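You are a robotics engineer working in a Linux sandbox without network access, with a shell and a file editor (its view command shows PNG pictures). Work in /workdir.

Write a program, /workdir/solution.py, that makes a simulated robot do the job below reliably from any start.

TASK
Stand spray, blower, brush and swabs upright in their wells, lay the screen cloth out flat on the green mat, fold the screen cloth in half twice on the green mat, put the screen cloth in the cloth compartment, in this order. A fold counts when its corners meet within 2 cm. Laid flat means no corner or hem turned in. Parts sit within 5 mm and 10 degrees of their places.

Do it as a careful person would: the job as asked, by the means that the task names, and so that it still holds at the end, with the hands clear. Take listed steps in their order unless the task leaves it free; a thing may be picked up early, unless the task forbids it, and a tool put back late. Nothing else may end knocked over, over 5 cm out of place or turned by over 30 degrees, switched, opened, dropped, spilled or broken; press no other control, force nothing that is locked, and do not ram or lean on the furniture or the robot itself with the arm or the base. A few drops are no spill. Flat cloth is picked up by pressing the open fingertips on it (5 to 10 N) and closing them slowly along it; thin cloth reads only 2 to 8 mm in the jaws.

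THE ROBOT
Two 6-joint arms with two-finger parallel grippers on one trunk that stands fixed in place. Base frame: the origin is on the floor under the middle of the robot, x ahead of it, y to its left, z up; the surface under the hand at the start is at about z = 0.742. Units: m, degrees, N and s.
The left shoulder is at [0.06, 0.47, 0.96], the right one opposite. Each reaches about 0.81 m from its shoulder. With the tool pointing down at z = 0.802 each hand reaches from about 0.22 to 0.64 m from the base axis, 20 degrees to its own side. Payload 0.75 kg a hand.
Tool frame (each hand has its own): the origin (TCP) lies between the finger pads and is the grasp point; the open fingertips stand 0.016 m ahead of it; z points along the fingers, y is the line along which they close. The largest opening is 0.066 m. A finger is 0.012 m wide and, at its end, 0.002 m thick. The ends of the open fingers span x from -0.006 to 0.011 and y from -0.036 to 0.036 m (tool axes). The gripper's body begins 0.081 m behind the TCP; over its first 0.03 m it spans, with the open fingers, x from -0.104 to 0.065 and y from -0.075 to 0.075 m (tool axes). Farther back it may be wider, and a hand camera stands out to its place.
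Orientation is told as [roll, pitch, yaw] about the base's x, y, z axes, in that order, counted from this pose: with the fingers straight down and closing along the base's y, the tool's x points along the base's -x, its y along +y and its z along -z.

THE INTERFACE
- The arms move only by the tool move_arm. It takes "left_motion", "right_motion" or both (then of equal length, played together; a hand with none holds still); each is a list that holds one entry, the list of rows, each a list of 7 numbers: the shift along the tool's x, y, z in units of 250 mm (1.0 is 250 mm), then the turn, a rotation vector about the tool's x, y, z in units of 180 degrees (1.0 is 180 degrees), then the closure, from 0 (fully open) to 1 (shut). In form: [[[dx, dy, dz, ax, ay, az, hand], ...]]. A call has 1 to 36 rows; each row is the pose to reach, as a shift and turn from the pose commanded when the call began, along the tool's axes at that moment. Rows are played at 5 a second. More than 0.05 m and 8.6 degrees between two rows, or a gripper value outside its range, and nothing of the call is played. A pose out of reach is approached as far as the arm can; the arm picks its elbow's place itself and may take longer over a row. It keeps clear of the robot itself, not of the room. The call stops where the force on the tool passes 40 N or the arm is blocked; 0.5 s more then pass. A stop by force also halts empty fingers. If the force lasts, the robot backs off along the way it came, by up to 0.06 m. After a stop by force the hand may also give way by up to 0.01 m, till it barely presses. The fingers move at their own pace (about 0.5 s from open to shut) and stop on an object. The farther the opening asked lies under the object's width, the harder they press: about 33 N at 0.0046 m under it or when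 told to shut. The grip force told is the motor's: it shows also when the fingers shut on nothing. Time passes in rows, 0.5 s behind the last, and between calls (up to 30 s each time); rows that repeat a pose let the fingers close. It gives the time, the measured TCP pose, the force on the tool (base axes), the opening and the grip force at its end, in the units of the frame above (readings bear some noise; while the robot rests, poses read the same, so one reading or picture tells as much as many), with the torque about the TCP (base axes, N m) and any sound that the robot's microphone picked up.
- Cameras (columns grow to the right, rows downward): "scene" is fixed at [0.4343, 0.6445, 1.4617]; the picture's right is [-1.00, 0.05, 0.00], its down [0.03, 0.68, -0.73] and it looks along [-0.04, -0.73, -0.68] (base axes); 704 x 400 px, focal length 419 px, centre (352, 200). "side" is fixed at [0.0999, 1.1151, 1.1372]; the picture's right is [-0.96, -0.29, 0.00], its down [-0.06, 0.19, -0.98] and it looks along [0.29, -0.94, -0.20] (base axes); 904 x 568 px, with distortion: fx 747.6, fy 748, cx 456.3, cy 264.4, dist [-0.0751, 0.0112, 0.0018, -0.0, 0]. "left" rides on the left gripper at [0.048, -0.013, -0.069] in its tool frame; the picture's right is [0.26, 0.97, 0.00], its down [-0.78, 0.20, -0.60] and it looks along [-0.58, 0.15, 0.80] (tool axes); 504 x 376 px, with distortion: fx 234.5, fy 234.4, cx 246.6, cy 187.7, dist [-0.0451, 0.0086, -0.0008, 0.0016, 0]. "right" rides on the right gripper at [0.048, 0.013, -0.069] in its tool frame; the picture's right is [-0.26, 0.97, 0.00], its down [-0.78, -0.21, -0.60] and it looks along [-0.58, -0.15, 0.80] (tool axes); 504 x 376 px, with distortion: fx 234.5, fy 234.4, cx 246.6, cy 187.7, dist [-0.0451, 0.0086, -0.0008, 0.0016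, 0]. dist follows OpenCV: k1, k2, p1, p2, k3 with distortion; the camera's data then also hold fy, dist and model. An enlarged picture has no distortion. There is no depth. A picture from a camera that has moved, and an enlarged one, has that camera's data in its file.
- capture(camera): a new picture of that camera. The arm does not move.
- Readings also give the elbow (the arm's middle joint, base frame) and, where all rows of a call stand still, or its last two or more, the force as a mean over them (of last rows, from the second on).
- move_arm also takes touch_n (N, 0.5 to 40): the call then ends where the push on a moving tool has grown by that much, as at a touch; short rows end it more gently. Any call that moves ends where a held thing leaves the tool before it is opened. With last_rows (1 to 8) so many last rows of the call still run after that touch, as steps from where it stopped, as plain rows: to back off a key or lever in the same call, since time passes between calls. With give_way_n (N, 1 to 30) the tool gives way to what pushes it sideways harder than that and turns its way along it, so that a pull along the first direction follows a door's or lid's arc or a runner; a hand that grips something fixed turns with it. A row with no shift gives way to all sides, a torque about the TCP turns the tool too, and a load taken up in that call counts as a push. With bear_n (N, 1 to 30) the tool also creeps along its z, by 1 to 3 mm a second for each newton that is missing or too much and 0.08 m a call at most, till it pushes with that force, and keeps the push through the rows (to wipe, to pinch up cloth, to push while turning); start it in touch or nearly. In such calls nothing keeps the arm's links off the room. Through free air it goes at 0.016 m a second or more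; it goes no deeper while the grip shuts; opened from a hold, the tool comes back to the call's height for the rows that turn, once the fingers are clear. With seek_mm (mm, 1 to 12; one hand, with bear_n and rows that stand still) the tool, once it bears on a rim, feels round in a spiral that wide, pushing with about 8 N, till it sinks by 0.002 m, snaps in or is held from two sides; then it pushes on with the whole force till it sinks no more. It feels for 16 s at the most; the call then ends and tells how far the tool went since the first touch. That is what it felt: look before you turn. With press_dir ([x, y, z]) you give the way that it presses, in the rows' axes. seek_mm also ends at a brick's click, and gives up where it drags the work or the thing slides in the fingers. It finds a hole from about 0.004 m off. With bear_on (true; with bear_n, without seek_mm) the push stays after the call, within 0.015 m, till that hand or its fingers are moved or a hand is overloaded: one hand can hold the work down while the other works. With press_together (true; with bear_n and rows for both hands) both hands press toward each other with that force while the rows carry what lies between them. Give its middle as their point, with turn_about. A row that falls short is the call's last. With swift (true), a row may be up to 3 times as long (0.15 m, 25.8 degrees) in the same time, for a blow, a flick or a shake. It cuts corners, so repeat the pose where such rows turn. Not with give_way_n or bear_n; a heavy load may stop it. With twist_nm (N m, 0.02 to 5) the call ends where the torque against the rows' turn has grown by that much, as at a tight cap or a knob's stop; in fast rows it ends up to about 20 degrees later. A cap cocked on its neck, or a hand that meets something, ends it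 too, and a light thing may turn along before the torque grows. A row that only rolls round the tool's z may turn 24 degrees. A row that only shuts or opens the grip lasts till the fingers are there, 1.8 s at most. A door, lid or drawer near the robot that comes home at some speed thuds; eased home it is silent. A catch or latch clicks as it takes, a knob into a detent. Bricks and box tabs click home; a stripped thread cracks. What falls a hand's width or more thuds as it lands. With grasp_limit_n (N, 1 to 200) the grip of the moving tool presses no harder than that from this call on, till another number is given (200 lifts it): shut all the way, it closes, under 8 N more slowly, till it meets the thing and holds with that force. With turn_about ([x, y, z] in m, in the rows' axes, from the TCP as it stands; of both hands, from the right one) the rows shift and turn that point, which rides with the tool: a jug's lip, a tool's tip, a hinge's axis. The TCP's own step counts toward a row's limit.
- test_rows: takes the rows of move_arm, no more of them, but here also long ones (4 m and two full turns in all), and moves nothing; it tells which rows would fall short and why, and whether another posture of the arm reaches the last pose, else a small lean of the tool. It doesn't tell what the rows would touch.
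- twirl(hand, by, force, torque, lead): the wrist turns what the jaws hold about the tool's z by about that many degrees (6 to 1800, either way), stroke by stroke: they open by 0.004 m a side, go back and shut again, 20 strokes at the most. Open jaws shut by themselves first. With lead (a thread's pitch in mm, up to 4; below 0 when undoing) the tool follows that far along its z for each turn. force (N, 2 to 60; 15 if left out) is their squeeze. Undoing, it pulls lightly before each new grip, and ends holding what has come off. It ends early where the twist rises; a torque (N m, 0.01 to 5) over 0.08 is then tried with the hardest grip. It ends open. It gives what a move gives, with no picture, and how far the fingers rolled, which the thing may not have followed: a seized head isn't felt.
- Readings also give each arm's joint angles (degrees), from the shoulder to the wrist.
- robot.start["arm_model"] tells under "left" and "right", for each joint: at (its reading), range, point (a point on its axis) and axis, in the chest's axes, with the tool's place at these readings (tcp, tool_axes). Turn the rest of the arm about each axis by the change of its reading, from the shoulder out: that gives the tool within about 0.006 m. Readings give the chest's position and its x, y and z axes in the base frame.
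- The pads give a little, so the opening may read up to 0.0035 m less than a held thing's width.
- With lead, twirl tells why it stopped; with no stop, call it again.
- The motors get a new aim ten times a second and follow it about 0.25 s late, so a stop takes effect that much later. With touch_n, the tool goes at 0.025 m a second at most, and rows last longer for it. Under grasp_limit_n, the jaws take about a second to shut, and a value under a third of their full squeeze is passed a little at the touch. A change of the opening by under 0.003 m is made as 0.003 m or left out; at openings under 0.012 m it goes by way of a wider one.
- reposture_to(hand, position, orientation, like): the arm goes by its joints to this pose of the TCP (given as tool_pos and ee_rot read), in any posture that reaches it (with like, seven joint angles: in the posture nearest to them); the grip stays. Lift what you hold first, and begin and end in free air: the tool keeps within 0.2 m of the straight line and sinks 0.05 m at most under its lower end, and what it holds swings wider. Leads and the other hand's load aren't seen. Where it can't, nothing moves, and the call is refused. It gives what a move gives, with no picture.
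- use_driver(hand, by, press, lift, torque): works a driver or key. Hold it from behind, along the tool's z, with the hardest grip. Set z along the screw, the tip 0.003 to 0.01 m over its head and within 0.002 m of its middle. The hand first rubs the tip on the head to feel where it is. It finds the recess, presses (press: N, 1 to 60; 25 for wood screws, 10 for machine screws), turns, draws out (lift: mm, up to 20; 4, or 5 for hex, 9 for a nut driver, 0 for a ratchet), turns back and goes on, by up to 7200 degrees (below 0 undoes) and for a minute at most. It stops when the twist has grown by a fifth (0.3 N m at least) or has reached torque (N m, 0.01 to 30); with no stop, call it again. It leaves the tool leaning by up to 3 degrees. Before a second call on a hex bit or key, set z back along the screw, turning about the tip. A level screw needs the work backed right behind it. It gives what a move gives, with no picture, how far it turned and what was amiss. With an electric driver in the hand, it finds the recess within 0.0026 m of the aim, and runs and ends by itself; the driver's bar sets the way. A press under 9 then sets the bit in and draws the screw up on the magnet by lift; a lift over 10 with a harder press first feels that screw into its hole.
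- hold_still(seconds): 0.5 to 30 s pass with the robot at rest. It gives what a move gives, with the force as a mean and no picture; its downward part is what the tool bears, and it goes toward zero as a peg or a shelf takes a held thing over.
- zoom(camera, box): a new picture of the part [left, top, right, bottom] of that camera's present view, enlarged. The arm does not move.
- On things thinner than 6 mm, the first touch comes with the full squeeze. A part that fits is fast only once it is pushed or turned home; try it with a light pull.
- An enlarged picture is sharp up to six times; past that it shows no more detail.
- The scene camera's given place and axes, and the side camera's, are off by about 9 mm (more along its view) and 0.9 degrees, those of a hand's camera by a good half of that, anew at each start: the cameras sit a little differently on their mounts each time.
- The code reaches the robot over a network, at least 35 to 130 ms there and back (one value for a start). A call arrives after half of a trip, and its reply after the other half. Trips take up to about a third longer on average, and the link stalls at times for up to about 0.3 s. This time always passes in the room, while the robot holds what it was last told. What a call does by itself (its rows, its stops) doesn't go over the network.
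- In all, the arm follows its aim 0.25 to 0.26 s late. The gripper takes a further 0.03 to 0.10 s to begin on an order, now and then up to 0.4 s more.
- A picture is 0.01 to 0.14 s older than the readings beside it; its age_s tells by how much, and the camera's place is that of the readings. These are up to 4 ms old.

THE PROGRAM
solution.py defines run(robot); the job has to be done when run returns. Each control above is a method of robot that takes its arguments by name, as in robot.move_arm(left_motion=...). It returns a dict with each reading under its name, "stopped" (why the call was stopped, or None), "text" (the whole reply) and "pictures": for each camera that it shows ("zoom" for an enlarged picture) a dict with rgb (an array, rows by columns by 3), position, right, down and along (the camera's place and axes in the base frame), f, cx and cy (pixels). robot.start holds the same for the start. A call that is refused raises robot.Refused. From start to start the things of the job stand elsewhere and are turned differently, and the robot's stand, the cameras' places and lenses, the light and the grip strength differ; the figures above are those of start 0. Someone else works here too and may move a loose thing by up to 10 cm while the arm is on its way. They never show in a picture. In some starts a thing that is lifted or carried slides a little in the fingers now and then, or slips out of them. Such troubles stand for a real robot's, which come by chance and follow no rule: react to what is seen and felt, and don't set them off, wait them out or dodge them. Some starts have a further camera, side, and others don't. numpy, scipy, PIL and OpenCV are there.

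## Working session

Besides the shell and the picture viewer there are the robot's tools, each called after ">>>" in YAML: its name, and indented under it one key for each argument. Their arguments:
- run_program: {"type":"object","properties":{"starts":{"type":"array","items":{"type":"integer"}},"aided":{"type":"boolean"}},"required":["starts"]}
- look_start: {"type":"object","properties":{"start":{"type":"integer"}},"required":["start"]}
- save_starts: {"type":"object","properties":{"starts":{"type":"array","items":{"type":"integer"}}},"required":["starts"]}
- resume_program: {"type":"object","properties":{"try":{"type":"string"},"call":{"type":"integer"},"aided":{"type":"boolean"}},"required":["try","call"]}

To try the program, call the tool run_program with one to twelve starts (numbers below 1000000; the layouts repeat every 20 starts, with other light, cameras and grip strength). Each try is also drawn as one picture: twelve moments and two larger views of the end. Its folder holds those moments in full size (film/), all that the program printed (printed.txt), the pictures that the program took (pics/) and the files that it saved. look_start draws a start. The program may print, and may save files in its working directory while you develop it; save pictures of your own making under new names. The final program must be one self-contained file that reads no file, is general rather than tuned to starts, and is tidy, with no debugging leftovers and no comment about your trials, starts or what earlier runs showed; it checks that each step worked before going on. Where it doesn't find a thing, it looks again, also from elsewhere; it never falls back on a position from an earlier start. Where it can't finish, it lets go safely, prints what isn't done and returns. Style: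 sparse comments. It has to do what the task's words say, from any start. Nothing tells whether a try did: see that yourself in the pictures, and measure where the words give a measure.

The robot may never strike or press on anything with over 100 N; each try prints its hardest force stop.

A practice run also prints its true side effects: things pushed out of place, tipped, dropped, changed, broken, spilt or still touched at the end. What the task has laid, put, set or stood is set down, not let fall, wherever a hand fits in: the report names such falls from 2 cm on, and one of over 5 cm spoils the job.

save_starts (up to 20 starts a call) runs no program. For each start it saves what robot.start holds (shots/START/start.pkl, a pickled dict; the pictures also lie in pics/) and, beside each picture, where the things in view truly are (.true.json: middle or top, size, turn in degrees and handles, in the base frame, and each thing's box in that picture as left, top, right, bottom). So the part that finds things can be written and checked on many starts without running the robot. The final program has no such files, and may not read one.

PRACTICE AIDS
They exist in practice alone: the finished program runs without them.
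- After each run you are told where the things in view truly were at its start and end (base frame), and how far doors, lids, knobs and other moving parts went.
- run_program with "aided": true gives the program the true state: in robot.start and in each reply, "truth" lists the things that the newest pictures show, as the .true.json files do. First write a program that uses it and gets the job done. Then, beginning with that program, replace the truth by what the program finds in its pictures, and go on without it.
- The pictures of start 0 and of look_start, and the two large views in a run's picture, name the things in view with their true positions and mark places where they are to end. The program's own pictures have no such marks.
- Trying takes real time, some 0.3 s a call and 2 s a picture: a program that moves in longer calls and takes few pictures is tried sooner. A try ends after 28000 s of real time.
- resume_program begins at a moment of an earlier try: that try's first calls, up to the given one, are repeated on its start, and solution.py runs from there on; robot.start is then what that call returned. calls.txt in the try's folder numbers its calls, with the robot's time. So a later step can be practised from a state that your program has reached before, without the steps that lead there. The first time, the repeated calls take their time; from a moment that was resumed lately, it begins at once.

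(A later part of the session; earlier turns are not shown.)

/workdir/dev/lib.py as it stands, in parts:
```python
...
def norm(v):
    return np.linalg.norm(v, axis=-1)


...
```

>>> run_program:
  starts: [132,133,134,135,136,137,138,139,140,141,142,143]

```text
start 132: the program ran to its end; ended at 945 s after 513 calls; force stops 0; side effects: none; picture: runs/129_start132/film.png
truly, at the start (base frame, m): spray bottle middle [0.671, 0.18, 0.799], turned -5.0 degrees; air blower middle [0.531, 0.235, 0.802], turned -98.0 degrees; dust brush middle [0.54, 0.17, 0.795], turned -102.0 degrees; swab tube middle [0.41, 0.357, 0.784], turned 119.0 degrees; screen cloth middle [0.33, 0.152, 0.759], its own corners [[0.305, 0.256, 0.741], [0.335, 0.163, 0.741], [0.421, 0.034, 0.743], [0.272, 0.184, 0.772]], 20% lying open; green mat top [0.46, -0.12, 0.742], turned 90.0 degrees; cloth compartment top [0.386, -0.455, 0.744], turned -90.0 degrees; sound lead middle [0.376, 0.575, 0.743]; video plug middle [0.511, 0.671, 0.746], turned -90.0 degrees; sound plug middle [0.513, 0.604, 0.745], turned -90.0 degrees; sound plug middle [0.513, 0.546, 0.745], turned -90.0 degrees; network lead middle [0.376, 0.45, 0.743]; network plug middle [0.512, 0.479, 0.747], turned -90.0 degrees; kit case middle [0.42, -0.455, 0.754], turned -90.0 degrees; network plug middle [0.512, 0.421, 0.747], turned -90.0 degrees
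truly, at the end (base frame, m): spray bottle middle [0.523, -0.38, 0.803], turned -51.0 degrees; air blower middle [0.522, -0.437, 0.806], turned -112.0 degrees; dust brush middle [0.521, -0.49, 0.799], turned -126.0 degrees; swab tube middle [0.522, -0.534, 0.788], turned 77.0 degrees; screen cloth middle [0.385, -0.452, 0.749], its own corners [[0.447, -0.381, 0.76], [0.443, -0.37, 0.745], [0.449, -0.378, 0.748], [0.446, -0.38, 0.746]], 26% lying open; green mat top [0.46, -0.12, 0.742], turned 90.0 degrees; cloth compartment top [0.386, -0.455, 0.744], turned -90.0 degrees; sound lead middle [0.376, 0.575, 0.743]; network lead middle [0.376, 0.45, 0.743]; kit case middle [0.42, -0.455, 0.754], turned -90.0 degrees; sound plug middle [0.513, 0.546, 0.745], turned -90.0 degrees; network plug middle [0.512, 0.479, 0.747], turned -90.0 degrees; network plug middle [0.512, 0.421, 0.747], turned -90.0 degrees
The kit is packed.

start 133: the program ran to its end; ended at 1095 s after 604 calls; force stops 0; side effects: none; picture: runs/129_start133/film.png
truly, at the start (base frame, m): spray bottle middle [0.575, 0.367, 0.799], turned -174.0 degrees; air blower middle [0.569, 0.264, 0.802], turned -134.0 degrees; dust brush middle [0.537, 0.126, 0.795], turned -93.0 degrees; swab tube middle [0.357, 0.331, 0.784], turned -75.0 degrees; screen cloth middle [0.361, 0.106, 0.761], its own corners [[0.341, 0.214, 0.741], [0.358, 0.121, 0.741], [0.45, -0.003, 0.743], [0.335, 0.171, 0.793]], 21% lying open; green mat top [0.46, -0.12, 0.742], turned 90.0 degrees; cloth compartment top [0.386, -0.455, 0.744], turned -90.0 degrees; sound lead middle [0.376, 0.575, 0.743]; video plug middle [0.51, 0.671, 0.746], turned -90.0 degrees; sound plug middle [0.513,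 0.604, 0.745], turned -90.0 degrees; sound plug middle [0.513, 0.546, 0.745], turned -90.0 degrees; network lead middle [0.376, 0.45, 0.743]; network plug middle [0.512, 0.479, 0.747], turned -90.0 degrees; network plug middle [0.512, 0.421, 0.747], turned -90.0 degrees
truly, at the end (base frame, m): spray bottle middle [0.522, -0.378, 0.803], turned 166.0 degrees; air blower middle [0.522, -0.435, 0.806], turned -139.0 degrees; dust brush middle [0.523, -0.488, 0.799], turned -84.0 degrees; swab tube middle [0.523, -0.531, 0.788], turned -39.0 degrees; screen cloth middle [0.388, -0.444, 0.749], its own corners [[0.455, -0.369, 0.747], [0.424, -0.392, 0.761], [0.453, -0.403, 0.754], [0.451, -0.37, 0.746]], 26% lying open; green mat top [0.46, -0.12, 0.742], turned 90.0 degrees; cloth compartment top [0.386, -0.455, 0.744], turned -90.0 degrees; sound lead middle [0.376, 0.575, 0.743]; network lead middle [0.376, 0.45, 0.743]; kit case middle [0.42, -0.455, 0.754], turned -90.0 degrees; sound plug middle [0.513, 0.546, 0.745], turned -90.0 degrees; network plug middle [0.512, 0.479, 0.747], turned -90.0 degrees; sound plug middle [0.513, 0.604, 0.745], turned -90.0 degrees; network plug middle [0.512, 0.421, 0.747], turned -90.0 degrees; video plug middle [0.51, 0.671, 0.746], turned -90.0 degrees
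The kit is packed.

start 134: the program ran to its end; ended at 754 s after 415 calls; force stops 0; side effects: none; picture: runs/129_start134/film.png
truly, at the start (base frame, m): spray bottle middle [0.664, 0.144, 0.799], turned 74.0 degrees; air blower middle [0.469, 0.325, 0.802], turned -145.0 degrees; dust brush middle [0.489, 0.15, 0.795], turned -56.0 degrees; swab tube middle [0.438, 0.175, 0.784], turned -56.0 degrees; screen cloth middle [0.331, 0.176, 0.759], its own corners [[0.341, 0.301, 0.744], [0.317, 0.18, 0.741], [0.399, 0.112, 0.748], [0.268, 0.196, 0.741]], 23% lying open; green mat top [0.46, -0.12, 0.742], turned 90.0 degrees; cloth compartment top [0.386, -0.455, 0.744], turned -90.0 degrees; kit case middle [0.42, -0.455, 0.754], turned -90.0 degrees; network lead middle [0.376, 0.45, 0.743]
truly, at the end (base frame, m): spray bottle middle [0.523, -0.38, 0.803], turned 67.0 degrees; air blower middle [0.521, -0.437, 0.806], turned -179.0 degrees; dust brush middle [0.522, -0.49, 0.799], turned -80.0 degrees; swab tube middle [0.522, -0.533, 0.788], turned -71.0 degrees; screen cloth middle [0.392, -0.443, 0.749], its own corners [[0.464, -0.374, 0.745], [0.448, -0.384, 0.751], [0.465, -0.375, 0.753], [0.466, -0.374, 0.749]], 25% lying open; green mat top [0.46, -0.12, 0.742], turned 90.0 degrees; cloth compartment top [0.386, -0.455, 0.744], turned -90.0 degrees; sound lead middle [0.376, 0.575, 0.743]; network lead middle [0.376, 0.45, 0.743]; kit case middle [0.42, -0.455, 0.754], turned -90.0 degrees; sound plug middle [0.513, 0.546, 0.745], turned -90.0 degrees; network plug middle [0.512, 0.479, 0.747], turned -90.0 degrees; network plug middle [0.512, 0.421, 0.747], turned -90.0 degrees
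The kit is packed.

start 135: the program ran to its end; ended at 972 s after 533 calls; force stops 0; side effects: none; picture: runs/129_start135/film.png
truly, at the start (base frame, m): spray bottle middle [0.433, 0.233, 0.799], turned 138.0 degrees; air blower middle [0.629, 0.347, 0.802], turned 127.0 degrees; dust brush middle [0.517, 0.131, 0.795], turned -98.0 degrees; swab tube middle [0.541, 0.343, 0.784], turned 27.0 degrees; screen cloth middle [0.365, 0.125, 0.759], its own corners [[0.348, 0.235, 0.742], [0.363, 0.142, 0.741], [0.458, 0.031, 0.743], [0.301, 0.158, 0.77]], 20% lying open; green mat top [0.46, -0.12, 0.742], turned 90.0 degrees; cloth compartment top [0.386, -0.455, 0.744], turned -90.0 degrees; sound lead middle [0.376, 0.575, 0.743]; video plug middle [0.511, 0.671, 0.746], turned -90.0 degrees; sound plug middle [0.513, 0.604, 0.745], turned -90.0 degrees; sound plug middle [0.513, 0.546, 0.745], turned -90.0 degrees; network lead middle [0.376, 0.45, 0.743]; network plug middle [0.512, 0.479, 0.747], turned -90.0 degrees; kit case middle [0.42, -0.455, 0.754], turned -90.0 degrees
truly, at the end (base frame, m): spray bottle middle [0.522, -0.379, 0.803], turned 139.0 degrees; air blower middle [0.523, -0.435, 0.806], turned 43.0 degrees; dust brush middle [0.52, -0.489, 0.799], turned -123.0 degrees; swab tube middle [0.521, -0.532, 0.788], turned -24.0 degrees; screen cloth middle [0.384, -0.445, 0.749], its own corners [[0.455, -0.388, 0.765], [0.437, -0.375, 0.754], [0.451, -0.375, 0.757], [0.441, -0.382, 0.751]], 27% lying open; green mat top [0.46, -0.12, 0.742], turned 90.0 degrees; cloth compartment top [0.386, -0.455, 0.744], turned -90.0 degrees; sound lead middle [0.376, 0.575, 0.743]; network lead middle [0.376, 0.45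, 0.743]; kit case middle [0.42, -0.455, 0.754], turned -90.0 degrees; sound plug middle [0.513, 0.546, 0.745], turned -90.0 degrees; network plug middle [0.512, 0.479, 0.747], turned -90.0 degrees; sound plug middle [0.513, 0.604, 0.745], turned -90.0 degrees; network plug middle [0.512, 0.421, 0.747], turned -90.0 degrees; video plug middle [0.511, 0.671, 0.746], turned -90.0 degrees
The kit is packed.

start 136: the program ran to its end; ended at 784 s after 449 calls; force stops 0; side effects: none; picture: runs/129_start136/film.png
truly, at the start (base frame, m): spray bottle middle [0.736, 0.25, 0.799], turned -87.0 degrees; air blower middle [0.589, 0.171, 0.802], turned 60.0 degrees; dust brush middle [0.507, 0.137, 0.795], turned -65.0 degrees; swab tube middle [0.471, 0.218, 0.784], turned 90.0 degrees; screen cloth middle [0.407, 0.225, 0.757], its own corners [[0.377, 0.339, 0.741], [0.376, 0.222, 0.741], [0.498, 0.144, 0.764], [0.323, 0.224, 0.741]], 26% lying open; green mat top [0.46, -0.12, 0.742], turned 90.0 degrees; cloth compartment top [0.386, -0.455, 0.744], turned -90.0 degrees; network lead middle [0.376, 0.45, 0.743]; network plug middle [0.512, 0.421, 0.747], turned -90.0 degrees; network plug middle [0.512, 0.479, 0.747], turned -90.0 degrees; kit case middle [0.42, -0.455, 0.754], turned -90.0 degrees
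truly, at the end (base frame, m): spray bottle middle [0.521, -0.38, 0.803], turned -101.0 degrees; air blower middle [0.522, -0.439, 0.806], turned 98.0 degrees; dust brush middle [0.52, -0.489, 0.799], turned -88.0 degrees; swab tube middle [0.522, -0.533, 0.788], turned 7.0 degrees; screen cloth middle [0.39, -0.469, 0.749], its own corners [[0.461, -0.408, 0.746], [0.462, -0.407, 0.749], [0.458, -0.389, 0.752], [0.458, -0.406, 0.745]], 25% lying open; green mat top [0.46, -0.12, 0.742], turned 90.0 degrees; cloth compartment top [0.386, -0.455, 0.744], turned -90.0 degrees; sound lead middle [0.376, 0.575, 0.743]; network lead middle [0.376, 0.45, 0.743]; kit case middle [0.42, -0.455, 0.754], turned -90.0 degrees; sound plug middle [0.513, 0.546, 0.745], turned -90.0 degrees; network plug middle [0.512, 0.479, 0.747], turned -90.0 degrees; sound plug middle [0.513, 0.604, 0.745], turned -90.0 degrees; network plug middle [0.512, 0.421, 0.747], turned -90.0 degrees
The kit is packed.

start 137: the program ran to its end; ended at 778 s after 434 calls; force stops 0; side effects: none; picture: runs/129_start137/film.png
truly, at the start (base frame, m): spray bottle middle [0.646, 0.205, 0.799], turned -66.0 degrees; air blower middle [0.552, 0.247, 0.802], turned -117.0 degrees; dust brush middle [0.5, 0.131, 0.795], turned -88.0 degrees; swab tube middle [0.588, 0.377, 0.784], turned 38.0 degrees; screen cloth middle [0.372, 0.135, 0.764], its own corners [[0.331, 0.237, 0.741], [0.36, 0.126, 0.741], [0.465, 0.096, 0.748], [0.306, 0.131, 0.741]], 18% lying open; green mat top [0.46, -0.12, 0.742], turned 90.0 degrees; cloth compartment top [0.386, -0.455, 0.744], turned -90.0 degrees; sound lead middle [0.376, 0.575, 0.743]; video plug middle [0.511, 0.671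, 0.746], turned -90.0 degrees; kit case middle [0.42, -0.455, 0.754], turned -90.0 degrees; sound plug middle [0.513, 0.604, 0.745], turned -90.0 degrees; sound plug middle [0.513, 0.546, 0.745], turned -90.0 degrees; network lead middle [0.376, 0.45, 0.743]; network plug middle [0.512, 0.479, 0.747], turned -90.0 degrees
truly, at the end (base frame, m): spray bottle middle [0.523, -0.381, 0.803], turned 175.0 degrees; air blower middle [0.522, -0.438, 0.806], turned -149.0 degrees; dust brush middle [0.521, -0.49, 0.799], turned -109.0 degrees; swab tube middle [0.522, -0.532, 0.788], turned -68.0 degrees; screen cloth middle [0.389, -0.445, 0.748], its own corners [[0.452, -0.368, 0.745], [0.454, -0.367, 0.746], [0.452, -0.367, 0.755], [0.451, -0.383, 0.76]], 26% lying open; green mat top [0.46, -0.12, 0.742], turned 90.0 degrees; cloth compartment top [0.386, -0.455, 0.744], turned -90.0 degrees; sound lead middle [0.376, 0.575, 0.743]; network lead middle [0.376, 0.45, 0.743]; kit case middle [0.42, -0.455, 0.754], turned -90.0 degrees; sound plug middle [0.513, 0.546, 0.745], turned -90.0 degrees; network plug middle [0.512, 0.479, 0.747], turned -90.0 degrees; sound plug middle [0.513, 0.604, 0.745], turned -90.0 degrees; network plug middle [0.512, 0.421, 0.747], turned -90.0 degrees; video plug middle [0.511, 0.671, 0.746], turned -90.0 degrees
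The kit is packed.

start 138: the program ran to its end; ended at 784 s after 426 calls; force stops 0; side effects: none; picture: runs/129_start138/film.png
truly, at the start (base frame, m): spray bottle middle [0.699, 0.271, 0.799], turned -153.0 degrees; air blower middle [0.529, 0.188, 0.802], turned -11.0 degrees; dust brush middle [0.552, 0.114, 0.795], turned -79.0 degrees; swab tube middle [0.496, 0.313, 0.784], turned 0.0 degrees; screen cloth middle [0.332, 0.182, 0.76], its own corners [[0.331, 0.285, 0.741], [0.341, 0.195, 0.741], [0.42, 0.075, 0.743], [0.243, 0.207, 0.751]], 21% lying open; green mat top [0.46, -0.12, 0.742], turned 90.0 degrees; cloth compartment top [0.386, -0.455, 0.744], turned -90.0 degrees; sound lead middle [0.376, 0.575, 0.743]; video plug middle [0.511, 0.671, 0.746], turned -90.0 degrees; sound plug middle [0.513, 0.604, 0.745], turned -90.0 degrees; sound plug middle [0.513, 0.546, 0.745], turned -90.0 degrees; network lead middle [0.376, 0.45, 0.743]; kit case middle [0.42, -0.455, 0.754], turned -90.0 degrees; network plug middle [0.512, 0.479, 0.747], turned -90.0 degrees; network plug middle [0.512, 0.421, 0.747], turned -90.0 degrees
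truly, at the end (base frame, m): spray bottle middle [0.523, -0.379, 0.803], turned 118.0 degrees; air blower middle [0.521, -0.438, 0.806], turned -37.0 degrees; dust brush middle [0.522, -0.488, 0.799], turned 13.0 degrees; swab tube middle [0.522, -0.534, 0.788], turned -41.0 degrees; screen cloth middle [0.391, -0.443, 0.748], its own corners [[0.461, -0.369, 0.748], [0.458, -0.373, 0.759], [0.46, -0.381, 0.754], [0.456, -0.373, 0.746]], 25% lying open; green mat top [0.46, -0.12, 0.742], turned 90.0 degrees; cloth compartment top [0.386, -0.455, 0.744], turned -90.0 degrees; sound lead middle [0.376, 0.575, 0.743]; network lead middle [0.376, 0.45, 0.743]; kit case middle [0.42, -0.455, 0.754], turned -90.0 degrees; sound plug middle [0.513, 0.546, 0.745], turned -90.0 degrees; network plug middle [0.512, 0.479, 0.747], turned -90.0 degrees; sound plug middle [0.513, 0.604, 0.745], turned -90.0 degrees; network plug middle [0.512, 0.421, 0.747], turned -90.0 degrees; video plug middle [0.511, 0.671, 0.746], turned -90.0 degrees
The kit is packed.

start 139: the program ran to its end; ended at 777 s after 428 calls; force stops 0; side effects: none; picture: runs/129_start139/film.png
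truly, at the start (base frame, m): spray bottle middle [0.516, 0.181, 0.799], turned 151.0 degrees; air blower middle [0.65, 0.25, 0.802], turned -174.0 degrees; dust brush middle [0.444, 0.136, 0.795], turned -90.0 degrees; swab tube middle [0.66, 0.358, 0.784], turned 71.0 degrees; screen cloth middle [0.344, 0.152, 0.761], its own corners [[0.354, 0.266, 0.745], [0.329, 0.149, 0.741], [0.426, 0.042, 0.746], [0.322, 0.211, 0.768]], 19% lying open; green mat top [0.46, -0.12, 0.742], turned 90.0 degrees; cloth compartment top [0.386, -0.455, 0.744], turned -90.0 degrees; sound lead middle [0.376, 0.575, 0.743]; video plug middle [0.511, 0.671, 0.746], turned -90.0 degrees; sound plug middle [0.513, 0.546, 0.745], turned -90.0 degrees; network lead middle [0.376, 0.45, 0.743]; network plug middle [0.512, 0.479, 0.747], turned -90.0 degrees; kit case middle [0.42, -0.455, 0.754], turned -90.0 degrees
truly, at the end (base frame, m): spray bottle middle [0.523, -0.38, 0.803], turned 142.0 degrees; air blower middle [0.523, -0.436, 0.806], turned 151.0 degrees; dust brush middle [0.522, -0.49, 0.799], turned -60.0 degrees; swab tube middle [0.523, -0.532, 0.788], turned 11.0 degrees; screen cloth middle [0.384, -0.454, 0.749], its own corners [[0.443, -0.371, 0.748], [0.453, -0.397, 0.751], [0.445, -0.375, 0.745], [0.446, -0.376, 0.746]], 26% lying open; green mat top [0.46, -0.12, 0.742], turned 90.0 degrees; cloth compartment top [0.386, -0.455, 0.744], turned -90.0 degrees; sound lead middle [0.376, 0.575, 0.743]; network lead middle [0.376, 0.45, 0.743]; kit case middle [0.42, -0.455, 0.754], turned -90.0 degrees; sound plug middle [0.513, 0.546, 0.745], turned -90.0 degrees; network plug middle [0.512, 0.479, 0.747], turned -90.0 degrees; network plug middle [0.512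, 0.421, 0.747], turned -90.0 degrees
The kit is packed.

start 140: the program ran to its end; ended at 771 s after 418 calls; force stops 0; side effects: none; picture: runs/129_start140/film.png
truly, at the start (base frame, m): spray bottle middle [0.667, 0.201, 0.799], turned -78.0 degrees; air blower middle [0.616, 0.314, 0.802], turned 141.0 degrees; dust brush middle [0.564, 0.133, 0.795], turned -72.0 degrees; swab tube middle [0.46, 0.172, 0.784], turned -87.0 degrees; screen cloth middle [0.347, 0.143, 0.762], its own corners [[0.318, 0.245, 0.741], [0.346, 0.139, 0.741], [0.427, 0.106, 0.752], [0.297, 0.167, 0.741]], 21% lying open; green mat top [0.46, -0.12, 0.742], turned 90.0 degrees; cloth compartment top [0.386, -0.455, 0.744], turned -90.0 degrees; sound lead middle [0.376, 0.575, 0.743]; video plug middle [0.511, 0.671, 0.746], turned -90.0 degrees; sound plug middle [0.513, 0.604, 0.745], turned -90.0 degrees; sound plug middle [0.513, 0.546, 0.745], turned -90.0 degrees; network lead middle [0.376, 0.45, 0.743]; network plug middle [0.512, 0.479, 0.747], turned -90.0 degrees
truly, at the end (base frame, m): spray bottle middle [0.521, -0.379, 0.803], turned -110.0 degrees; air blower middle [0.522, -0.435, 0.807], turned 100.0 degrees; dust brush middle [0.522, -0.489, 0.799], turned -96.0 degrees; swab tube middle [0.52, -0.532, 0.788], turned -107.0 degrees; screen cloth middle [0.389, -0.445, 0.748], its own corners [[0.458, -0.37, 0.747], [0.453, -0.368, 0.747], [0.453, -0.382, 0.756], [0.452, -0.372, 0.745]], 26% lying open; green mat top [0.46, -0.12, 0.742], turned 90.0 degrees; cloth compartment top [0.386, -0.455, 0.744], turned -90.0 degrees; sound lead middle [0.376, 0.575, 0.743]; network lead middle [0.376, 0.45, 0.743]; kit case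 middle [0.42, -0.455, 0.754], turned -90.0 degrees; sound plug middle [0.513, 0.546, 0.745], turned -90.0 degrees; network plug middle [0.512, 0.479, 0.747], turned -90.0 degrees; sound plug middle [0.513, 0.604, 0.745], turned -90.0 degrees; network plug middle [0.512, 0.421, 0.747], turned -90.0 degrees
The kit is packed.

start 141: the program ran to its end; ended at 769 s after 426 calls; force stops 0; side effects: none; picture: runs/129_start141/film.png
truly, at the start (base frame, m): spray bottle middle [0.466, 0.31, 0.799], turned -100.0 degrees; air blower middle [0.622, 0.128, 0.802], turned -150.0 degrees; dust brush middle [0.497, 0.107, 0.795], turned -90.0 degrees; swab tube middle [0.604, 0.2, 0.784], turned 38.0 degrees; screen cloth middle [0.379, 0.17, 0.76], its own corners [[0.34, 0.275, 0.741], [0.375, 0.176, 0.741], [0.485, 0.111, 0.741], [0.295, 0.143, 0.741]], 23% lying open; green mat top [0.46, -0.17, 0.742], turned 90.0 degrees; cloth compartment top [0.386, -0.505, 0.744], turned -90.0 degrees; network lead middle [0.376, 0.4, 0.743]; network plug middle [0.512, 0.371, 0.747], turned -90.0 degrees; network plug middle [0.512, 0.429, 0.747], turned -90.0 degrees
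truly, at the end (base frame, m): spray bottle middle [0.521, -0.429, 0.803], turned -138.0 degrees; air blower middle [0.521, -0.487, 0.806], turned 170.0 degrees; dust brush middle [0.522, -0.538, 0.799], turned -109.0 degrees; swab tube middle [0.523, -0.583, 0.788], turned 8.0 degrees; screen cloth middle [0.391, -0.491, 0.748], its own corners [[0.447, -0.419, 0.759], [0.451, -0.41, 0.753], [0.459, -0.415, 0.747], [0.456, -0.417, 0.745]], 27% lying open; green mat top [0.46, -0.17, 0.742], turned 90.0 degrees; cloth compartment top [0.386, -0.505, 0.744], turned -90.0 degrees; sound lead middle [0.376, 0.525, 0.743]; kit case middle [0.42, -0.505, 0.754], turned -90.0 degrees; network lead middle [0.376, 0.4, 0.743]; network plug middle [0.512, 0.429, 0.747], turned -90.0 degrees; network plug middle [0.512, 0.371, 0.747], turned -90.0 degrees
The kit is packed.

start 142: the program ran to its end; ended at 799 s after 445 calls; force stops 0; side effects: none; picture: runs/129_start142/film.png
truly, at the start (base frame, m): spray bottle middle [0.622, 0.301, 0.799], turned -46.0 degrees; air blower middle [0.555, 0.181, 0.802], turned -169.0 degrees; dust brush middle [0.467, 0.151, 0.795], turned -76.0 degrees; swab tube middle [0.473, 0.258, 0.784], turned -111.0 degrees; screen cloth middle [0.406, 0.124, 0.761], its own corners [[0.362, 0.217, 0.741], [0.391, 0.118, 0.741], [0.504, 0.02, 0.743], [0.357, 0.138, 0.741]], 22% lying open; green mat top [0.46, -0.12, 0.742], turned 90.0 degrees; cloth compartment top [0.386, -0.455, 0.744], turned -90.0 degrees; sound lead middle [0.376, 0.575, 0.743]; video plug middle [0.51, 0.671, 0.746], turned -90.0 degrees; sound plug middle [0.513, 0.604, 0.745], turned -90.0 degrees; sound plug middle [0.513,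 0.546, 0.745], turned -90.0 degrees; network lead middle [0.376, 0.45, 0.743]; network plug middle [0.512, 0.479, 0.747], turned -90.0 degrees
truly, at the end (base frame, m): spray bottle middle [0.523, -0.379, 0.803], turned -84.0 degrees; air blower middle [0.523, -0.438, 0.806], turned -135.0 degrees; dust brush middle [0.52, -0.489, 0.799], turned -139.0 degrees; swab tube middle [0.522, -0.532, 0.788], turned -138.0 degrees; screen cloth middle [0.387, -0.46, 0.748], its own corners [[0.456, -0.395, 0.755], [0.446, -0.382, 0.748], [0.45, -0.38, 0.746], [0.447, -0.382, 0.745]], 27% lying open; green mat top [0.46, -0.12, 0.742], turned 90.0 degrees; cloth compartment top [0.386, -0.455, 0.744], turned -90.0 degrees; sound lead middle [0.376, 0.575, 0.743]; network lead middle [0.376, 0.45, 0.743]; kit case middle [0.42, -0.455, 0.754], turned -90.0 degrees; sound plug middle [0.513, 0.546, 0.745], turned -90.0 degrees; network plug middle [0.512, 0.479, 0.747], turned -90.0 degrees; network plug middle [0.512, 0.421, 0.747], turned -90.0 degrees
The kit is packed.

start 143: the program ran to its end; ended at 1012 s after 568 calls; force stops 0; side effects: none; picture: runs/129_start143/film.png
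truly, at the start (base frame, m): spray bottle middle [0.587, 0.405, 0.799], turned 30.0 degrees; air blower middle [0.556, 0.249, 0.802], turned 142.0 degrees; dust brush middle [0.546, 0.136, 0.795], turned -71.0 degrees; swab tube middle [0.594, 0.329, 0.784], turned -126.0 degrees; screen cloth middle [0.371, 0.138, 0.762], its own corners [[0.395, 0.253, 0.744], [0.358, 0.152, 0.741], [0.444, 0.033, 0.743], [0.347, 0.194, 0.773]], 19% lying open; green mat top [0.46, -0.12, 0.742], turned 90.0 degrees; cloth compartment top [0.386, -0.455, 0.744], turned -90.0 degrees; sound lead middle [0.376, 0.575, 0.743]; video plug middle [0.511, 0.671, 0.746], turned -90.0 degrees; sound plug middle [0.513, 0.604, 0.745], turned -90.0 degrees; sound plug middle [0.513, 0.546, 0.745], turned -90.0 degrees; network lead middle [0.376, 0.45, 0.743]
truly, at the end (base frame, m): spray bottle middle [0.522, -0.38, 0.803], turned -113.0 degrees; air blower middle [0.522, -0.437, 0.806], turned 96.0 degrees; dust brush middle [0.522, -0.489, 0.799], turned -93.0 degrees; swab tube middle [0.523, -0.533, 0.788], turned -168.0 degrees; screen cloth middle [0.388, -0.447, 0.748], its own corners [[0.451, -0.367, 0.746], [0.452, -0.383, 0.75], [0.45, -0.37, 0.745], [0.437, -0.385, 0.746]], 26% lying open; green mat top [0.46, -0.12, 0.742], turned 90.0 degrees; cloth compartment top [0.386, -0.455, 0.744], turned -90.0 degrees; sound lead middle [0.376, 0.575, 0.743]; network lead middle [0.376, 0.45, 0.743]; kit case middle [0.42, -0.455, 0.754], turned -90.0 degrees; sound plug middle [0.513, 0.546, 0.745], turned -90.0 degrees; network plug middle [0.512, 0.479, 0.747], turned -90.0 degrees; sound plug middle [0.513, 0.604, 0.745], turned -90.0 degrees; network plug middle [0.512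, 0.421, 0.747], turned -90.0 degrees; video plug middle [0.511, 0.671, 0.746], turned -90.0 degrees
The kit is packed.
```

```bash
cd /workdir && cat > /tmp/sp.py <<'E'
import numpy as np
D={132:[[0.447,-0.381,0.76],[0.443,-0.37,0.745],[0.449,-0.378,0.748],[0.446,-0.38,0.746]],
133:[[0.455,-0.369,0.747],[0.424,-0.392,0.761],[0.453,-0.403,0.754],[0.451,-0.37,0.746]],
134:[[0.464,-0.374,0.745],[0.448,-0.384,0.751],[0.465,-0.375,0.753],[0.466,-0.374,0.749]],
135:[[0.455,-0.388,0.765],[0.437,-0.375,0.754],[0.451,-0.375,0.757],[0.441,-0.382,0.751]],
136:[[0.461,-0.408,0.746],[0.462,-0.407,0.749],[0.458,-0.389,0.752],[0.458,-0.406,0.745]],
137:[[0.452,-0.368,0.745],[0.454,-0.367,0.746],[0.452,-0.367,0.755],[0.451,-0.383,0.76]],
138:[[0.461,-0.369,0.748],[0.458,-0.373,0.759],[0.46,-0.381,0.754],[0.456,-0.373,0.746]],
139:[[0.443,-0.371,0.748],[0.453,-0.397,0.751],[0.445,-0.375,0.745],[0.446,-0.376,0.746]],
140:[[0.458,-0.37,0.747],[0.453,-0.368,0.747],[0.453,-0.382,0.756],[0.452,-0.372,0.745]],
141:[[0.447,-0.419,0.759],[0.451,-0.41,0.753],[0.459,-0.415,0.747],[0.456,-0.417,0.745]],
142:[[0.456,-0.395,0.755],[0.446,-0.382,0.748],[0.45,-0.38,0.746],[0.447,-0.382,0.745]],
143:[[0.451,-0.367,0.746],[0.452,-0.383,0.75],[0.45,-0.37,0.745],[0.437,-0.385,0.746]]}
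for k,c in D.items():
    c=np.array(c); o=np.argsort(c[:,2]); b=c[o[0]]
    print(k,'3D %.1f'%(1000*np.linalg.norm(c[:,None]-c,axis=-1).max()),'2D %.1f'%(1000*np.linalg.norm((c[:,None]-c)[...,:2],axis=-1).max()),'from mean %.1f'%(1000*np.linalg.norm(c-c.mean(0),axis=-1).max()),np.round((c[o]-b)*1000).astype(int).tolist())
E
python3 /tmp/sp.py; ls runs/129_start133 runs/129_start133/film; ls runs/129_start133/pics | tail -20; tail -5 runs/129_start133/calls.txt | cut -c1-300
```

```text
132 3D 19.0 2D 11.7 from mean 10.9 [[0, 0, 0], [3, -10, 1], [6, -8, 3], [4, -11, 15]]
133 3D 41.1 2D 38.6 from mean 25.0 [[0, 0, 0], [4, 1, 1], [2, -33, 8], [-27, -22, 15]]
134 3D 20.7 2D 20.6 from mean 14.7 [[0, 0, 0], [2, 0, 4], [-16, -10, 6], [1, -1, 8]]
135 3D 24.8 2D 22.2 from mean 14.6 [[0, 0, 0], [-4, 7, 3], [10, 7, 6], [14, -6, 14]]
136 3D 20.1 2D 19.2 from mean 14.2 [[0, 0, 0], [3, -2, 1], [4, -1, 4], [0, 17, 7]]
137 3D 21.5 2D 16.3 from mean 14.6 [[0, 0, 0], [2, 1, 1], [0, 1, 10], [-1, -15, 15]]
138 3D 13.5 2D 12.0 from mean 7.5 [[0, 0, 0], [5, 4, 2], [4, -8, 8], [2, 0, 13]]
139 3D 28.0 2D 27.9 from mean 18.7 [[0, 0, 0], [1, -1, 1], [-2, 4, 3], [8, -22, 6]]
140 3D 16.6 2D 14.0 from mean 11.6 [[0, 0, 0], [6, 2, 2], [1, 4, 2], [1, -10, 11]]
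141 3D 17.4 2D 12.6 from mean 10.8 [[0, 0, 0], [3, 2, 2], [-5, 7, 8], [-9, -2, 14]]
142 3D 18.7 2D 16.4 from mean 13.7 [[0, 0, 0], [3, 2, 1], [-1, 0, 3], [9, -13, 10]]
143 3D 22.8 2D 22.8 from mean 13.7 [[0, 0, 0], [1, 3, 1], [-13, -15, 1], [2, -13, 5]]
runs/129_start133:
calls.txt
film
film.png
pics
printed.txt
solution.py

runs/129_start133/film:
00_0s.png
01_44s.png
02_84s.png
03_131s.png
04_205s.png
05_280s.png
06_408s.png
07_535s.png
08_663s.png
09_822s.png
10_968s.png
11_1095s.png
607_right.json
607_right.png
608_zoom.json
608_zoom.png
611_right.json
611_right.png
637_left.json
637_left.png
638_right.json
638_right.png
639_zoom.json
639_zoom.png
641_right.json
641_right.png
643_right.json
643_right.png
658_right.json
658_right.png
659_scene.json
659_scene.png
600 1087.0 s move_arm
601 1088.8 s move_arm
602 1088.9 s capture
603 1091.8 s capture
604 1094.6 s move_arm
```

View /workdir/runs/129_start133/film.png

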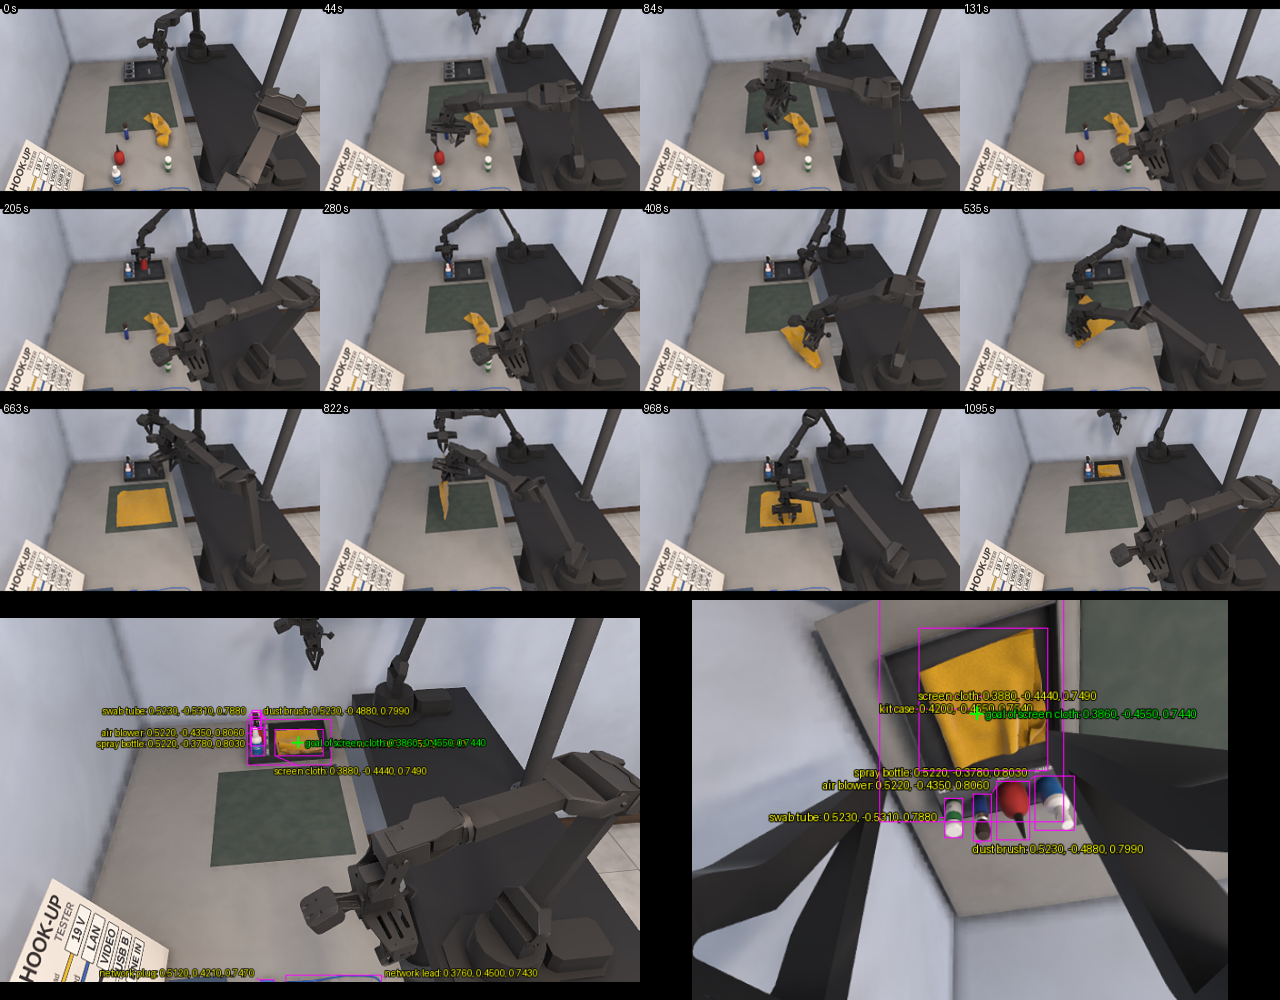

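```bash
cd /workdir && for s in 132 133 134 135 136 137 138 139 140 141 142 143; do d=runs/129_start$s; echo $s $(stat -c %y $d/solution.py | cut -c12-19) $(stat -c %y $d/pics/$(ls $d/pics | head -1) | cut -c12-19) $(stat -c %y $d/printed.txt | cut -c12-19) $(ls $d/pics/*.png | tail -14 | xargs -n1 basename | sed 's/.png//' | tr '\n' ' '); done; for n in 38 39 40 41 42 43 44 45; do echo "--- x$n"; cat dev/x$n.py | head -40 | cut -c1-200; done | head -220
```

```text
132 02:48:57 00:00:00 03:20:48 499_zoom 501_right 502_left 523_left 524_right 525_zoom 528_right 541_left 542_right 543_zoom 545_right 547_right 561_right 562_scene
133 02:48:58 00:00:00 03:29:02 583_zoom 585_right 586_left 606_left 607_right 608_zoom 611_right 637_left 638_right 639_zoom 641_right 643_right 658_right 659_scene
134 02:49:44 00:00:00 03:14:15 381_zoom 383_right 384_left 409_left 410_right 411_zoom 414_right 441_left 442_right 443_zoom 445_right 447_right 461_right 462_scene
135 02:48:58 00:00:00 03:21:55 513_zoom 515_right 516_left 540_left 541_right 542_zoom 545_right 560_left 561_right 562_zoom 564_right 566_right 582_right 583_scene
136 02:48:58 00:00:00 03:16:17 424_right 425_zoom 428_right 440_left 441_right 442_zoom 445_right 475_left 476_right 477_zoom 479_right 482_right 496_right 497_scene
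137 02:49:51 00:00:00 03:15:55 417_zoom 419_right 420_left 442_left 443_right 444_zoom 447_right 460_left 461_right 462_zoom 464_right 467_right 480_right 481_scene
138 02:48:58 00:00:00 03:14:31 408_zoom 410_right 411_left 432_left 433_right 434_zoom 437_right 451_left 452_right 453_zoom 455_right 457_right 472_right 473_scene
139 02:48:58 00:00:00 03:16:18 409_right 410_zoom 414_right 425_left 426_right 427_zoom 430_right 455_left 456_right 457_zoom 460_right 462_right 475_right 476_scene
140 02:49:53 00:00:00 03:15:54 398_zoom 400_right 401_left 425_left 426_right 427_zoom 430_right 444_left 445_right 446_zoom 448_right 450_right 464_right 465_scene
141 02:49:53 00:00:00 03:14:22 391_zoom 393_right 394_left 416_left 417_right 418_zoom 421_right 452_left 453_right 454_zoom 456_right 458_right 472_right 473_scene
142 02:49:53 00:00:00 03:17:30 429_zoom 431_right 432_left 454_left 455_right 456_zoom 459_right 473_left 474_right 475_zoom 477_right 479_right 493_right 494_scene
143 02:49:52 00:00:00 03:23:59 553_left 574_left 575_right 576_zoom 579_right 596_left 597_right 598_zoom 600_right 603_right 616_right 617_scene 619_right 620_scene
--- x38
def run(robot):
  try:
    rig, th = adopt(robot, '/workdir/runs/078_start72/items.ckpt', 371); mat = th['mat']; P = packer_of(rig, th)
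    D = folder_of(rig, mat, P, (.40, -.09)); F = D.fingers; arm = rig.arms['right']; case = P.case; v = variant()
    strip = D.look(); spot, inward = ridge_grab(D, strip, bias=.004)
    F.carry(0.1, right=F.pose("right", at(spot + 0.068 * inward, MAT_Z + 0.152), bearing(inward))); cs(rig, 'hang'); shot(rig, 's1', spot + .07 * inward)
    for y, h, p in ((.2, .135, 32), (.14, .11, 32), (.08, .097, 32), (.02, .085, 32), (-.04, .068, 32), (-.085, .04, 32), (-.105, .016, 32)):
        pose = trailing(mat, -.07, y, MAT_Z + h, p); arm.can(pose) or log('cannot')
        F.carry(.1, right=pose); cs(rig, 'lay')
    F.release('right', opening=.035); cs(rig, 'released'); shot(rig, 's2', mat.point([-.06, -.05]), .1, .04)
    D.around = mat.point([-.06, -.05]); packet = D.look(); start, end = packet.corners().mean(0); way = unit(end - start); yaw = bearing(way) - 90
    F.approach(packet, {"right": F.pose("right", at(start + 0.012 * way, MAT_Z), yaw)}, LOOP, 0.006); rig.settle('right'); F.clasp('right')
    tip = F.tip('right')[:2]; ell = (end - tip) @ way; log('ell', ell); cs(rig, 'grabbed')
    F.carry(.06, right=F.pose('right', at(tip - .005 * way, MAT_Z + .025), yaw)); x = COMPARTMENT[0] + .003
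    for y, h, p in ((.15, .05, 20), (.09, .052, 20), (.03, .04, 20), (.074 - ell, .03, 10), (.074 - ell, .018, 10)):
        pose = trailing(case, x, y, FLOOR_Z + h, p); arm.can(pose) or log('cannot')
        F.carry(.08, right=pose); cs(rig, 'drag')
    F.release('right', opening=.035); cs(rig, 'released'); shot(rig, 's3', case.point(COMPARTMENT), .1, .04)
  except Exception: log(traceback.format_exc())
--- x39
def run(robot):
  try:
    rig, th = adopt(robot, '/workdir/runs/078_start72/items.ckpt', 371); mat = th['mat']; P = packer_of(rig, th)
    D = folder_of(rig, mat, P, (.40, -.09)); F = D.fingers; arm = rig.arms['right']; case = P.case; v = variant()
    strip = D.look(); rig.park('left'); start, end = strip.corners().mean(0); way = unit(end - start); start, end = start + HALO * way, end - HALO * way; yaw = bearing(way) - 90
    op = .036
    F.approach(strip, {'right': end_pose(D, start, way, op, .006, 3)}, op, .002); rig.press('right', 7, bear_on=True); eye(rig, 'e0')
    sweep(rig, way, op / 4, op / 2, rows=4); eye(rig, 'e1'); sweep(rig, way, op / 4, 0, rows=4); eye(rig, 'e2'); cs(rig, 'scooped')
    tip = F.tip('right')[:2]; log('depth', (tip - start) @ way); shot(rig, 's1', tip, .09, .03)
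    flip(D, tip, tip + way * ((start + end - 2 * tip) @ way - .012), yaw); cs(rig, 'over'); eye(rig, 'e3'); shot(rig, 's2', end - .06 * way, .1, .04)
    brush(rig, way); cs(rig, 'free'); rig.park('right'); shot(rig, 's3', end - .07 * way, .1, .03)
    D.around = end - .07 * way; low_stow(D, case)
  except Exception: log(traceback.format_exc())
--- x40
def run(robot):
  global FOLD_SCOOP
  try:
    rig, th = adopt(robot, '/workdir/runs/078_start72/items.ckpt', 371); mat = th['mat']; P = packer_of(rig, th)
    D = folder_of(rig, mat, P, (.40, -.09)); v = variant(); FOLD_SCOOP = [(.036, 3), (.056, 5), (.046, 0), (.03, 3)][v]
    D.fold_second(D.look()); D.fingers.put_down(); p = D.look(); log(p.misfit(HALF, HALF), p.box.size); log(D.stow(p))
  except Exception: log(traceback.format_exc())
--- x41
def run(robot):
  try:
    rig, th = adopt(robot, '/workdir/runs/082_start92/items.ckpt', 395); mat = th['mat']; P = packer_of(rig, th)
    D = folder_of(rig, mat, P, (.40, -.09)); v = variant(); F = D.fingers; a = rig.arms['right']
    strip = D.look(); start, end = strip.corners().mean(0); way = unit(end - start); rig.park('left'); edge = start + HALO * way
    if v < 2:
        op, s0 = [(.034, .046), (.036, .005)][v]
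        F.approach(strip, {'right': end_pose(D, edge, way, op, -s0, 0)}, op, .002)
        F.rub({'right': way * op / 2}, np.linspace(op, 0, 7)[1:], 5); state(rig, 'pre', edge, way); eye(rig, 'e0')
        rig.move(speed=.06, right=[raised(a.goal, .004)]); rig.jaws({'right': .02}); rig.move(speed=.1, right=[raised(a.goal, .04)])
        rig.move(speed=.1, closures={'right': 0.0}, right=raised(end_pose(D, edge, way, .036, .006, 0), .03)); eye(rig, 'e1')
        staged(D, None, edge, way, .036, [2.5] * 2, stages=1, pics=False)
        flip_over(D, start, end, way)
    else:
        staged(D, strip, edge, way, .036, [1] * 2, stages=1, pics=False, force=10, limit=5)
        flip_over(D, start, end, way); F.put_down(); packet = D.look(); far = packet.corners()[1, 1]; log('corner', far)
        spot = far - .005 * way - .025 * packet.box.axes[0]; op = .05
        F.approach(None, {'right': a.level(at(spot - way * op / 2, CLOTH_Z + .003), bearing(way) - 90)}, op, .004); eye(rig, 'e0')
        F.rub({'right': way * .011}, np.linspace(op, op - .02, 6)[1:], 4); eye(rig, 'e1'); cs(rig, 'slid')
        rig.move(speed=.06, right=[raised(a.goal, .004), raised(a.goal, .06)]); note('done', rig, pts=around(at(end - .07 * way, .75), 0.1))
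  except Exception: log(traceback.format_exc())
--- x42
def run(robot):
  global SHORT
  try:
    rig, th = adopt(robot, '/workdir/runs/082_start92/items.ckpt', 395); mat = th['mat']; P = packer_of(rig, th)
    D = folder_of(rig, mat, P, (.40, -.09)); v = variant(); F = D.fingers; a = rig.arms['right']
    strip = D.look(); start, end = strip.corners().mean(0); way = unit(end - start); rig.park('left'); edge = start + HALO * way
    SHORT = .018
    F.scoop(strip, edge, way, .036, 3)
    flip_over(D, start, end, way); F.put_down(); pk(rig, 'flipped'); D.around = end - .07 * way
    pull_top(D, end, way, **[dict(back=.06, op=.032, dx=.03, px=.012, pull=.018), dict(back=.07, op=.03, dx=.02, px=.02, pull=.02, lift=.02),
       dict(back=.028, op=.04, hover=.008, lift=.016, dx=0, px=.01)][v])
  except Exception: log(traceback.format_exc())
--- x43
def run(robot):
  global BACK, ASIDE, PX, TOP_PINCH
  try:
    rig, th = adopt(robot, '/workdir/runs/082_start92/items.ckpt', 395); mat = th['mat']; P = packer_of(rig, th)
    D = folder_of(rig, mat, P, (.40, -.09)); v = variant(); F = D.fingers; a = rig.arms['right']
    BACK, ASIDE, PX, TOP_PINCH = [(.058, .018, .007, .034), (.05, .01, .007, .036), (.07, .03, .007, .04)][v]
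    D.fold_second(D.look())
  except Exception: log(traceback.format_exc())
--- x44
def run(robot):
  try:
    rig, th = adopt(robot, '/workdir/runs/082_start92/items.ckpt', 395); mat = th['mat']; P = packer_of(rig, th)
    D = folder_of(rig, mat, P, (.40, -.09)); v = variant(); F = D.fingers; a = rig.arms['right']; case = P.case
    for _ in range(3):
        try: D.fold_second(D.look()); break
        except Lost: F.put_down()
    packet = D.look(); start, end = packet.corners().mean(0); way = unit(end - start)
    def st(tag):
        rig.robot.capture(camera='scene'); c = true_corners(rig); b = c[[0, 3]].mean(0); t = tip_of(a.pose)
        log(tag, 'tip', (t * 1000).round().astype(int).tolist(), 'len', round((b - t)[1] * 1000), ((c - at(b, .742)) * 1000).round().astype(int).tolist(), 'max', round(norm(c[:, None] - c).max() * 100
    st('before')
    F.scoop(packet, start + HALO * way, way); st('scooped'); shot(rig, 'e1', start + .05 * way, .09, .03)
    last = HALF / 2 - 0.007 - (end - F.tip("right")[:2]) @ way
    y0 = case.local(F.tip('right')[:2])[1]
    pitch = [-22, 20][v]
    for k, (y, h, p) in enumerate([(y0 - .02, .02, pitch), (.21, .035, pitch), (.15, .05, pitch), (.09, .052, pitch), (.03, .04, pitch), (-.01, .035, pitch), (last, .03, pitch / 2), (last, .018, pitch
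        pose = trailing(case, COMPARTMENT[0], y, FLOOR_Z + h, p); a.can(pose) or log('cannot')
        F.carry(.08, right=pose); st('drag')
        if k in (0, 4): shot(rig, 'e%d' % (2 + k), tip_of(pose)[:2] + .05 * way, .09, .03)
    F.release('right', opening=.035); st('released'); shot(rig, 'e9', case.point(COMPARTMENT), .1, .04)
  except Exception: log(traceback.format_exc())
--- x45
SRC={110:('120_start110',358,'n48_look',[1,2]),111:('120_start111',355,'n50_look',[1,2]),116:('120_start116',593,'n64_look',[0,1])}
def run(robot):
  try:
    name,call,look,low=SRC[which_start()]
    rig, th = adopt(robot, '/workdir/runs/%s/items.ckpt'%name, call); mat = th['mat']; P = packer_of(rig, th)
    D = folder_of(rig, mat, P, (.39, -.03)); v = variant(); F = D.fingers; a = rig.arms['right']; case = P.case
    def mk(d):
        o=object.__new__(View); o.__dict__.update(d); return o
    packet = sheet_in([mk(d) for d in pickle.load(open('/workdir/runs/%s/%s.pkl'%(name,look),'rb'))[0]], CLOTH_Z)
    start, end = packet.corners().mean(0); way = unit(end - start)
    def st(tag):
        rig.robot.capture(camera='scene'); c = true_corners(rig); b = c[low].mean(0); t = tip_of(a.pose)
        log(tag, 'tip', (t * 1000).round().astype(int).tolist(), 'len', round((b - t)[1] * 1000), ((c - at(b, .742)) * 1000).round().astype(int).tolist(), 'max', round(norm(c[:, None] - c).max() * 100
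    st('before'); rig.park('left')
    V=eval(open('/workdir/tmp/vs').read())[v]; log(V)
    op=V.get('op',.036); out=V.get('out',.006)
    pose = a.level(at(start + HALO * way + way * (op / 2 - out), CLOTH_Z), bearing(way) - 90)
    F.approach(packet, {"right": pitched(pose, way, V.get('tilt',3))}, op, 0.002)
    if F.rub({"right": way * op * V.get('follow',.5)}, np.linspace(op, 0, 9)[1:], V.get('force',7)): rig.press("right", 7, 0.0, rows=2)
    F.carry(0.06, right=[raised(a.goal, 0.004), raised(a.goal, V.get('up',.014))]); st('scooped')
    last = HALF / 2 - 0.007 - (end - F.tip("right")[:2]) @ way
    x0, y0 = case.local(F.tip('right')[:2]); pitch=V['pitch']; H=V.get('H',.047)
    legs=[[(x0, y0, .002+V.get('up',.014), pitch)], [(COMPARTMENT[0], .21, .03, pitch)], [(COMPARTMENT[0], y, h, pitch) for y,h in ((.15,H),(.09,H),(.03,.04))], [(COMPARTMENT[0], y, h, pitch) for y,h 
    for k, leg in enumerate(legs):
        F.carry(.08, right=[trailing(case, x, y, FLOOR_Z + h, p) for x,y,h,p in leg]); st('drag')
        if k == 1: shot(rig, 'e2', tip_of(a.pose)[:2] + .05 * way, .09, .03)
    F.release('right', opening=.035); st('released'); shot(rig, 'e9', case.point(COMPARTMENT), .1, .04)
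    log('off', case.local(np.array(rig.robot.truth['screen cloth']['centre'][:2]))-COMPARTMENT)
  except Exception: log(traceback.format_exc())
```

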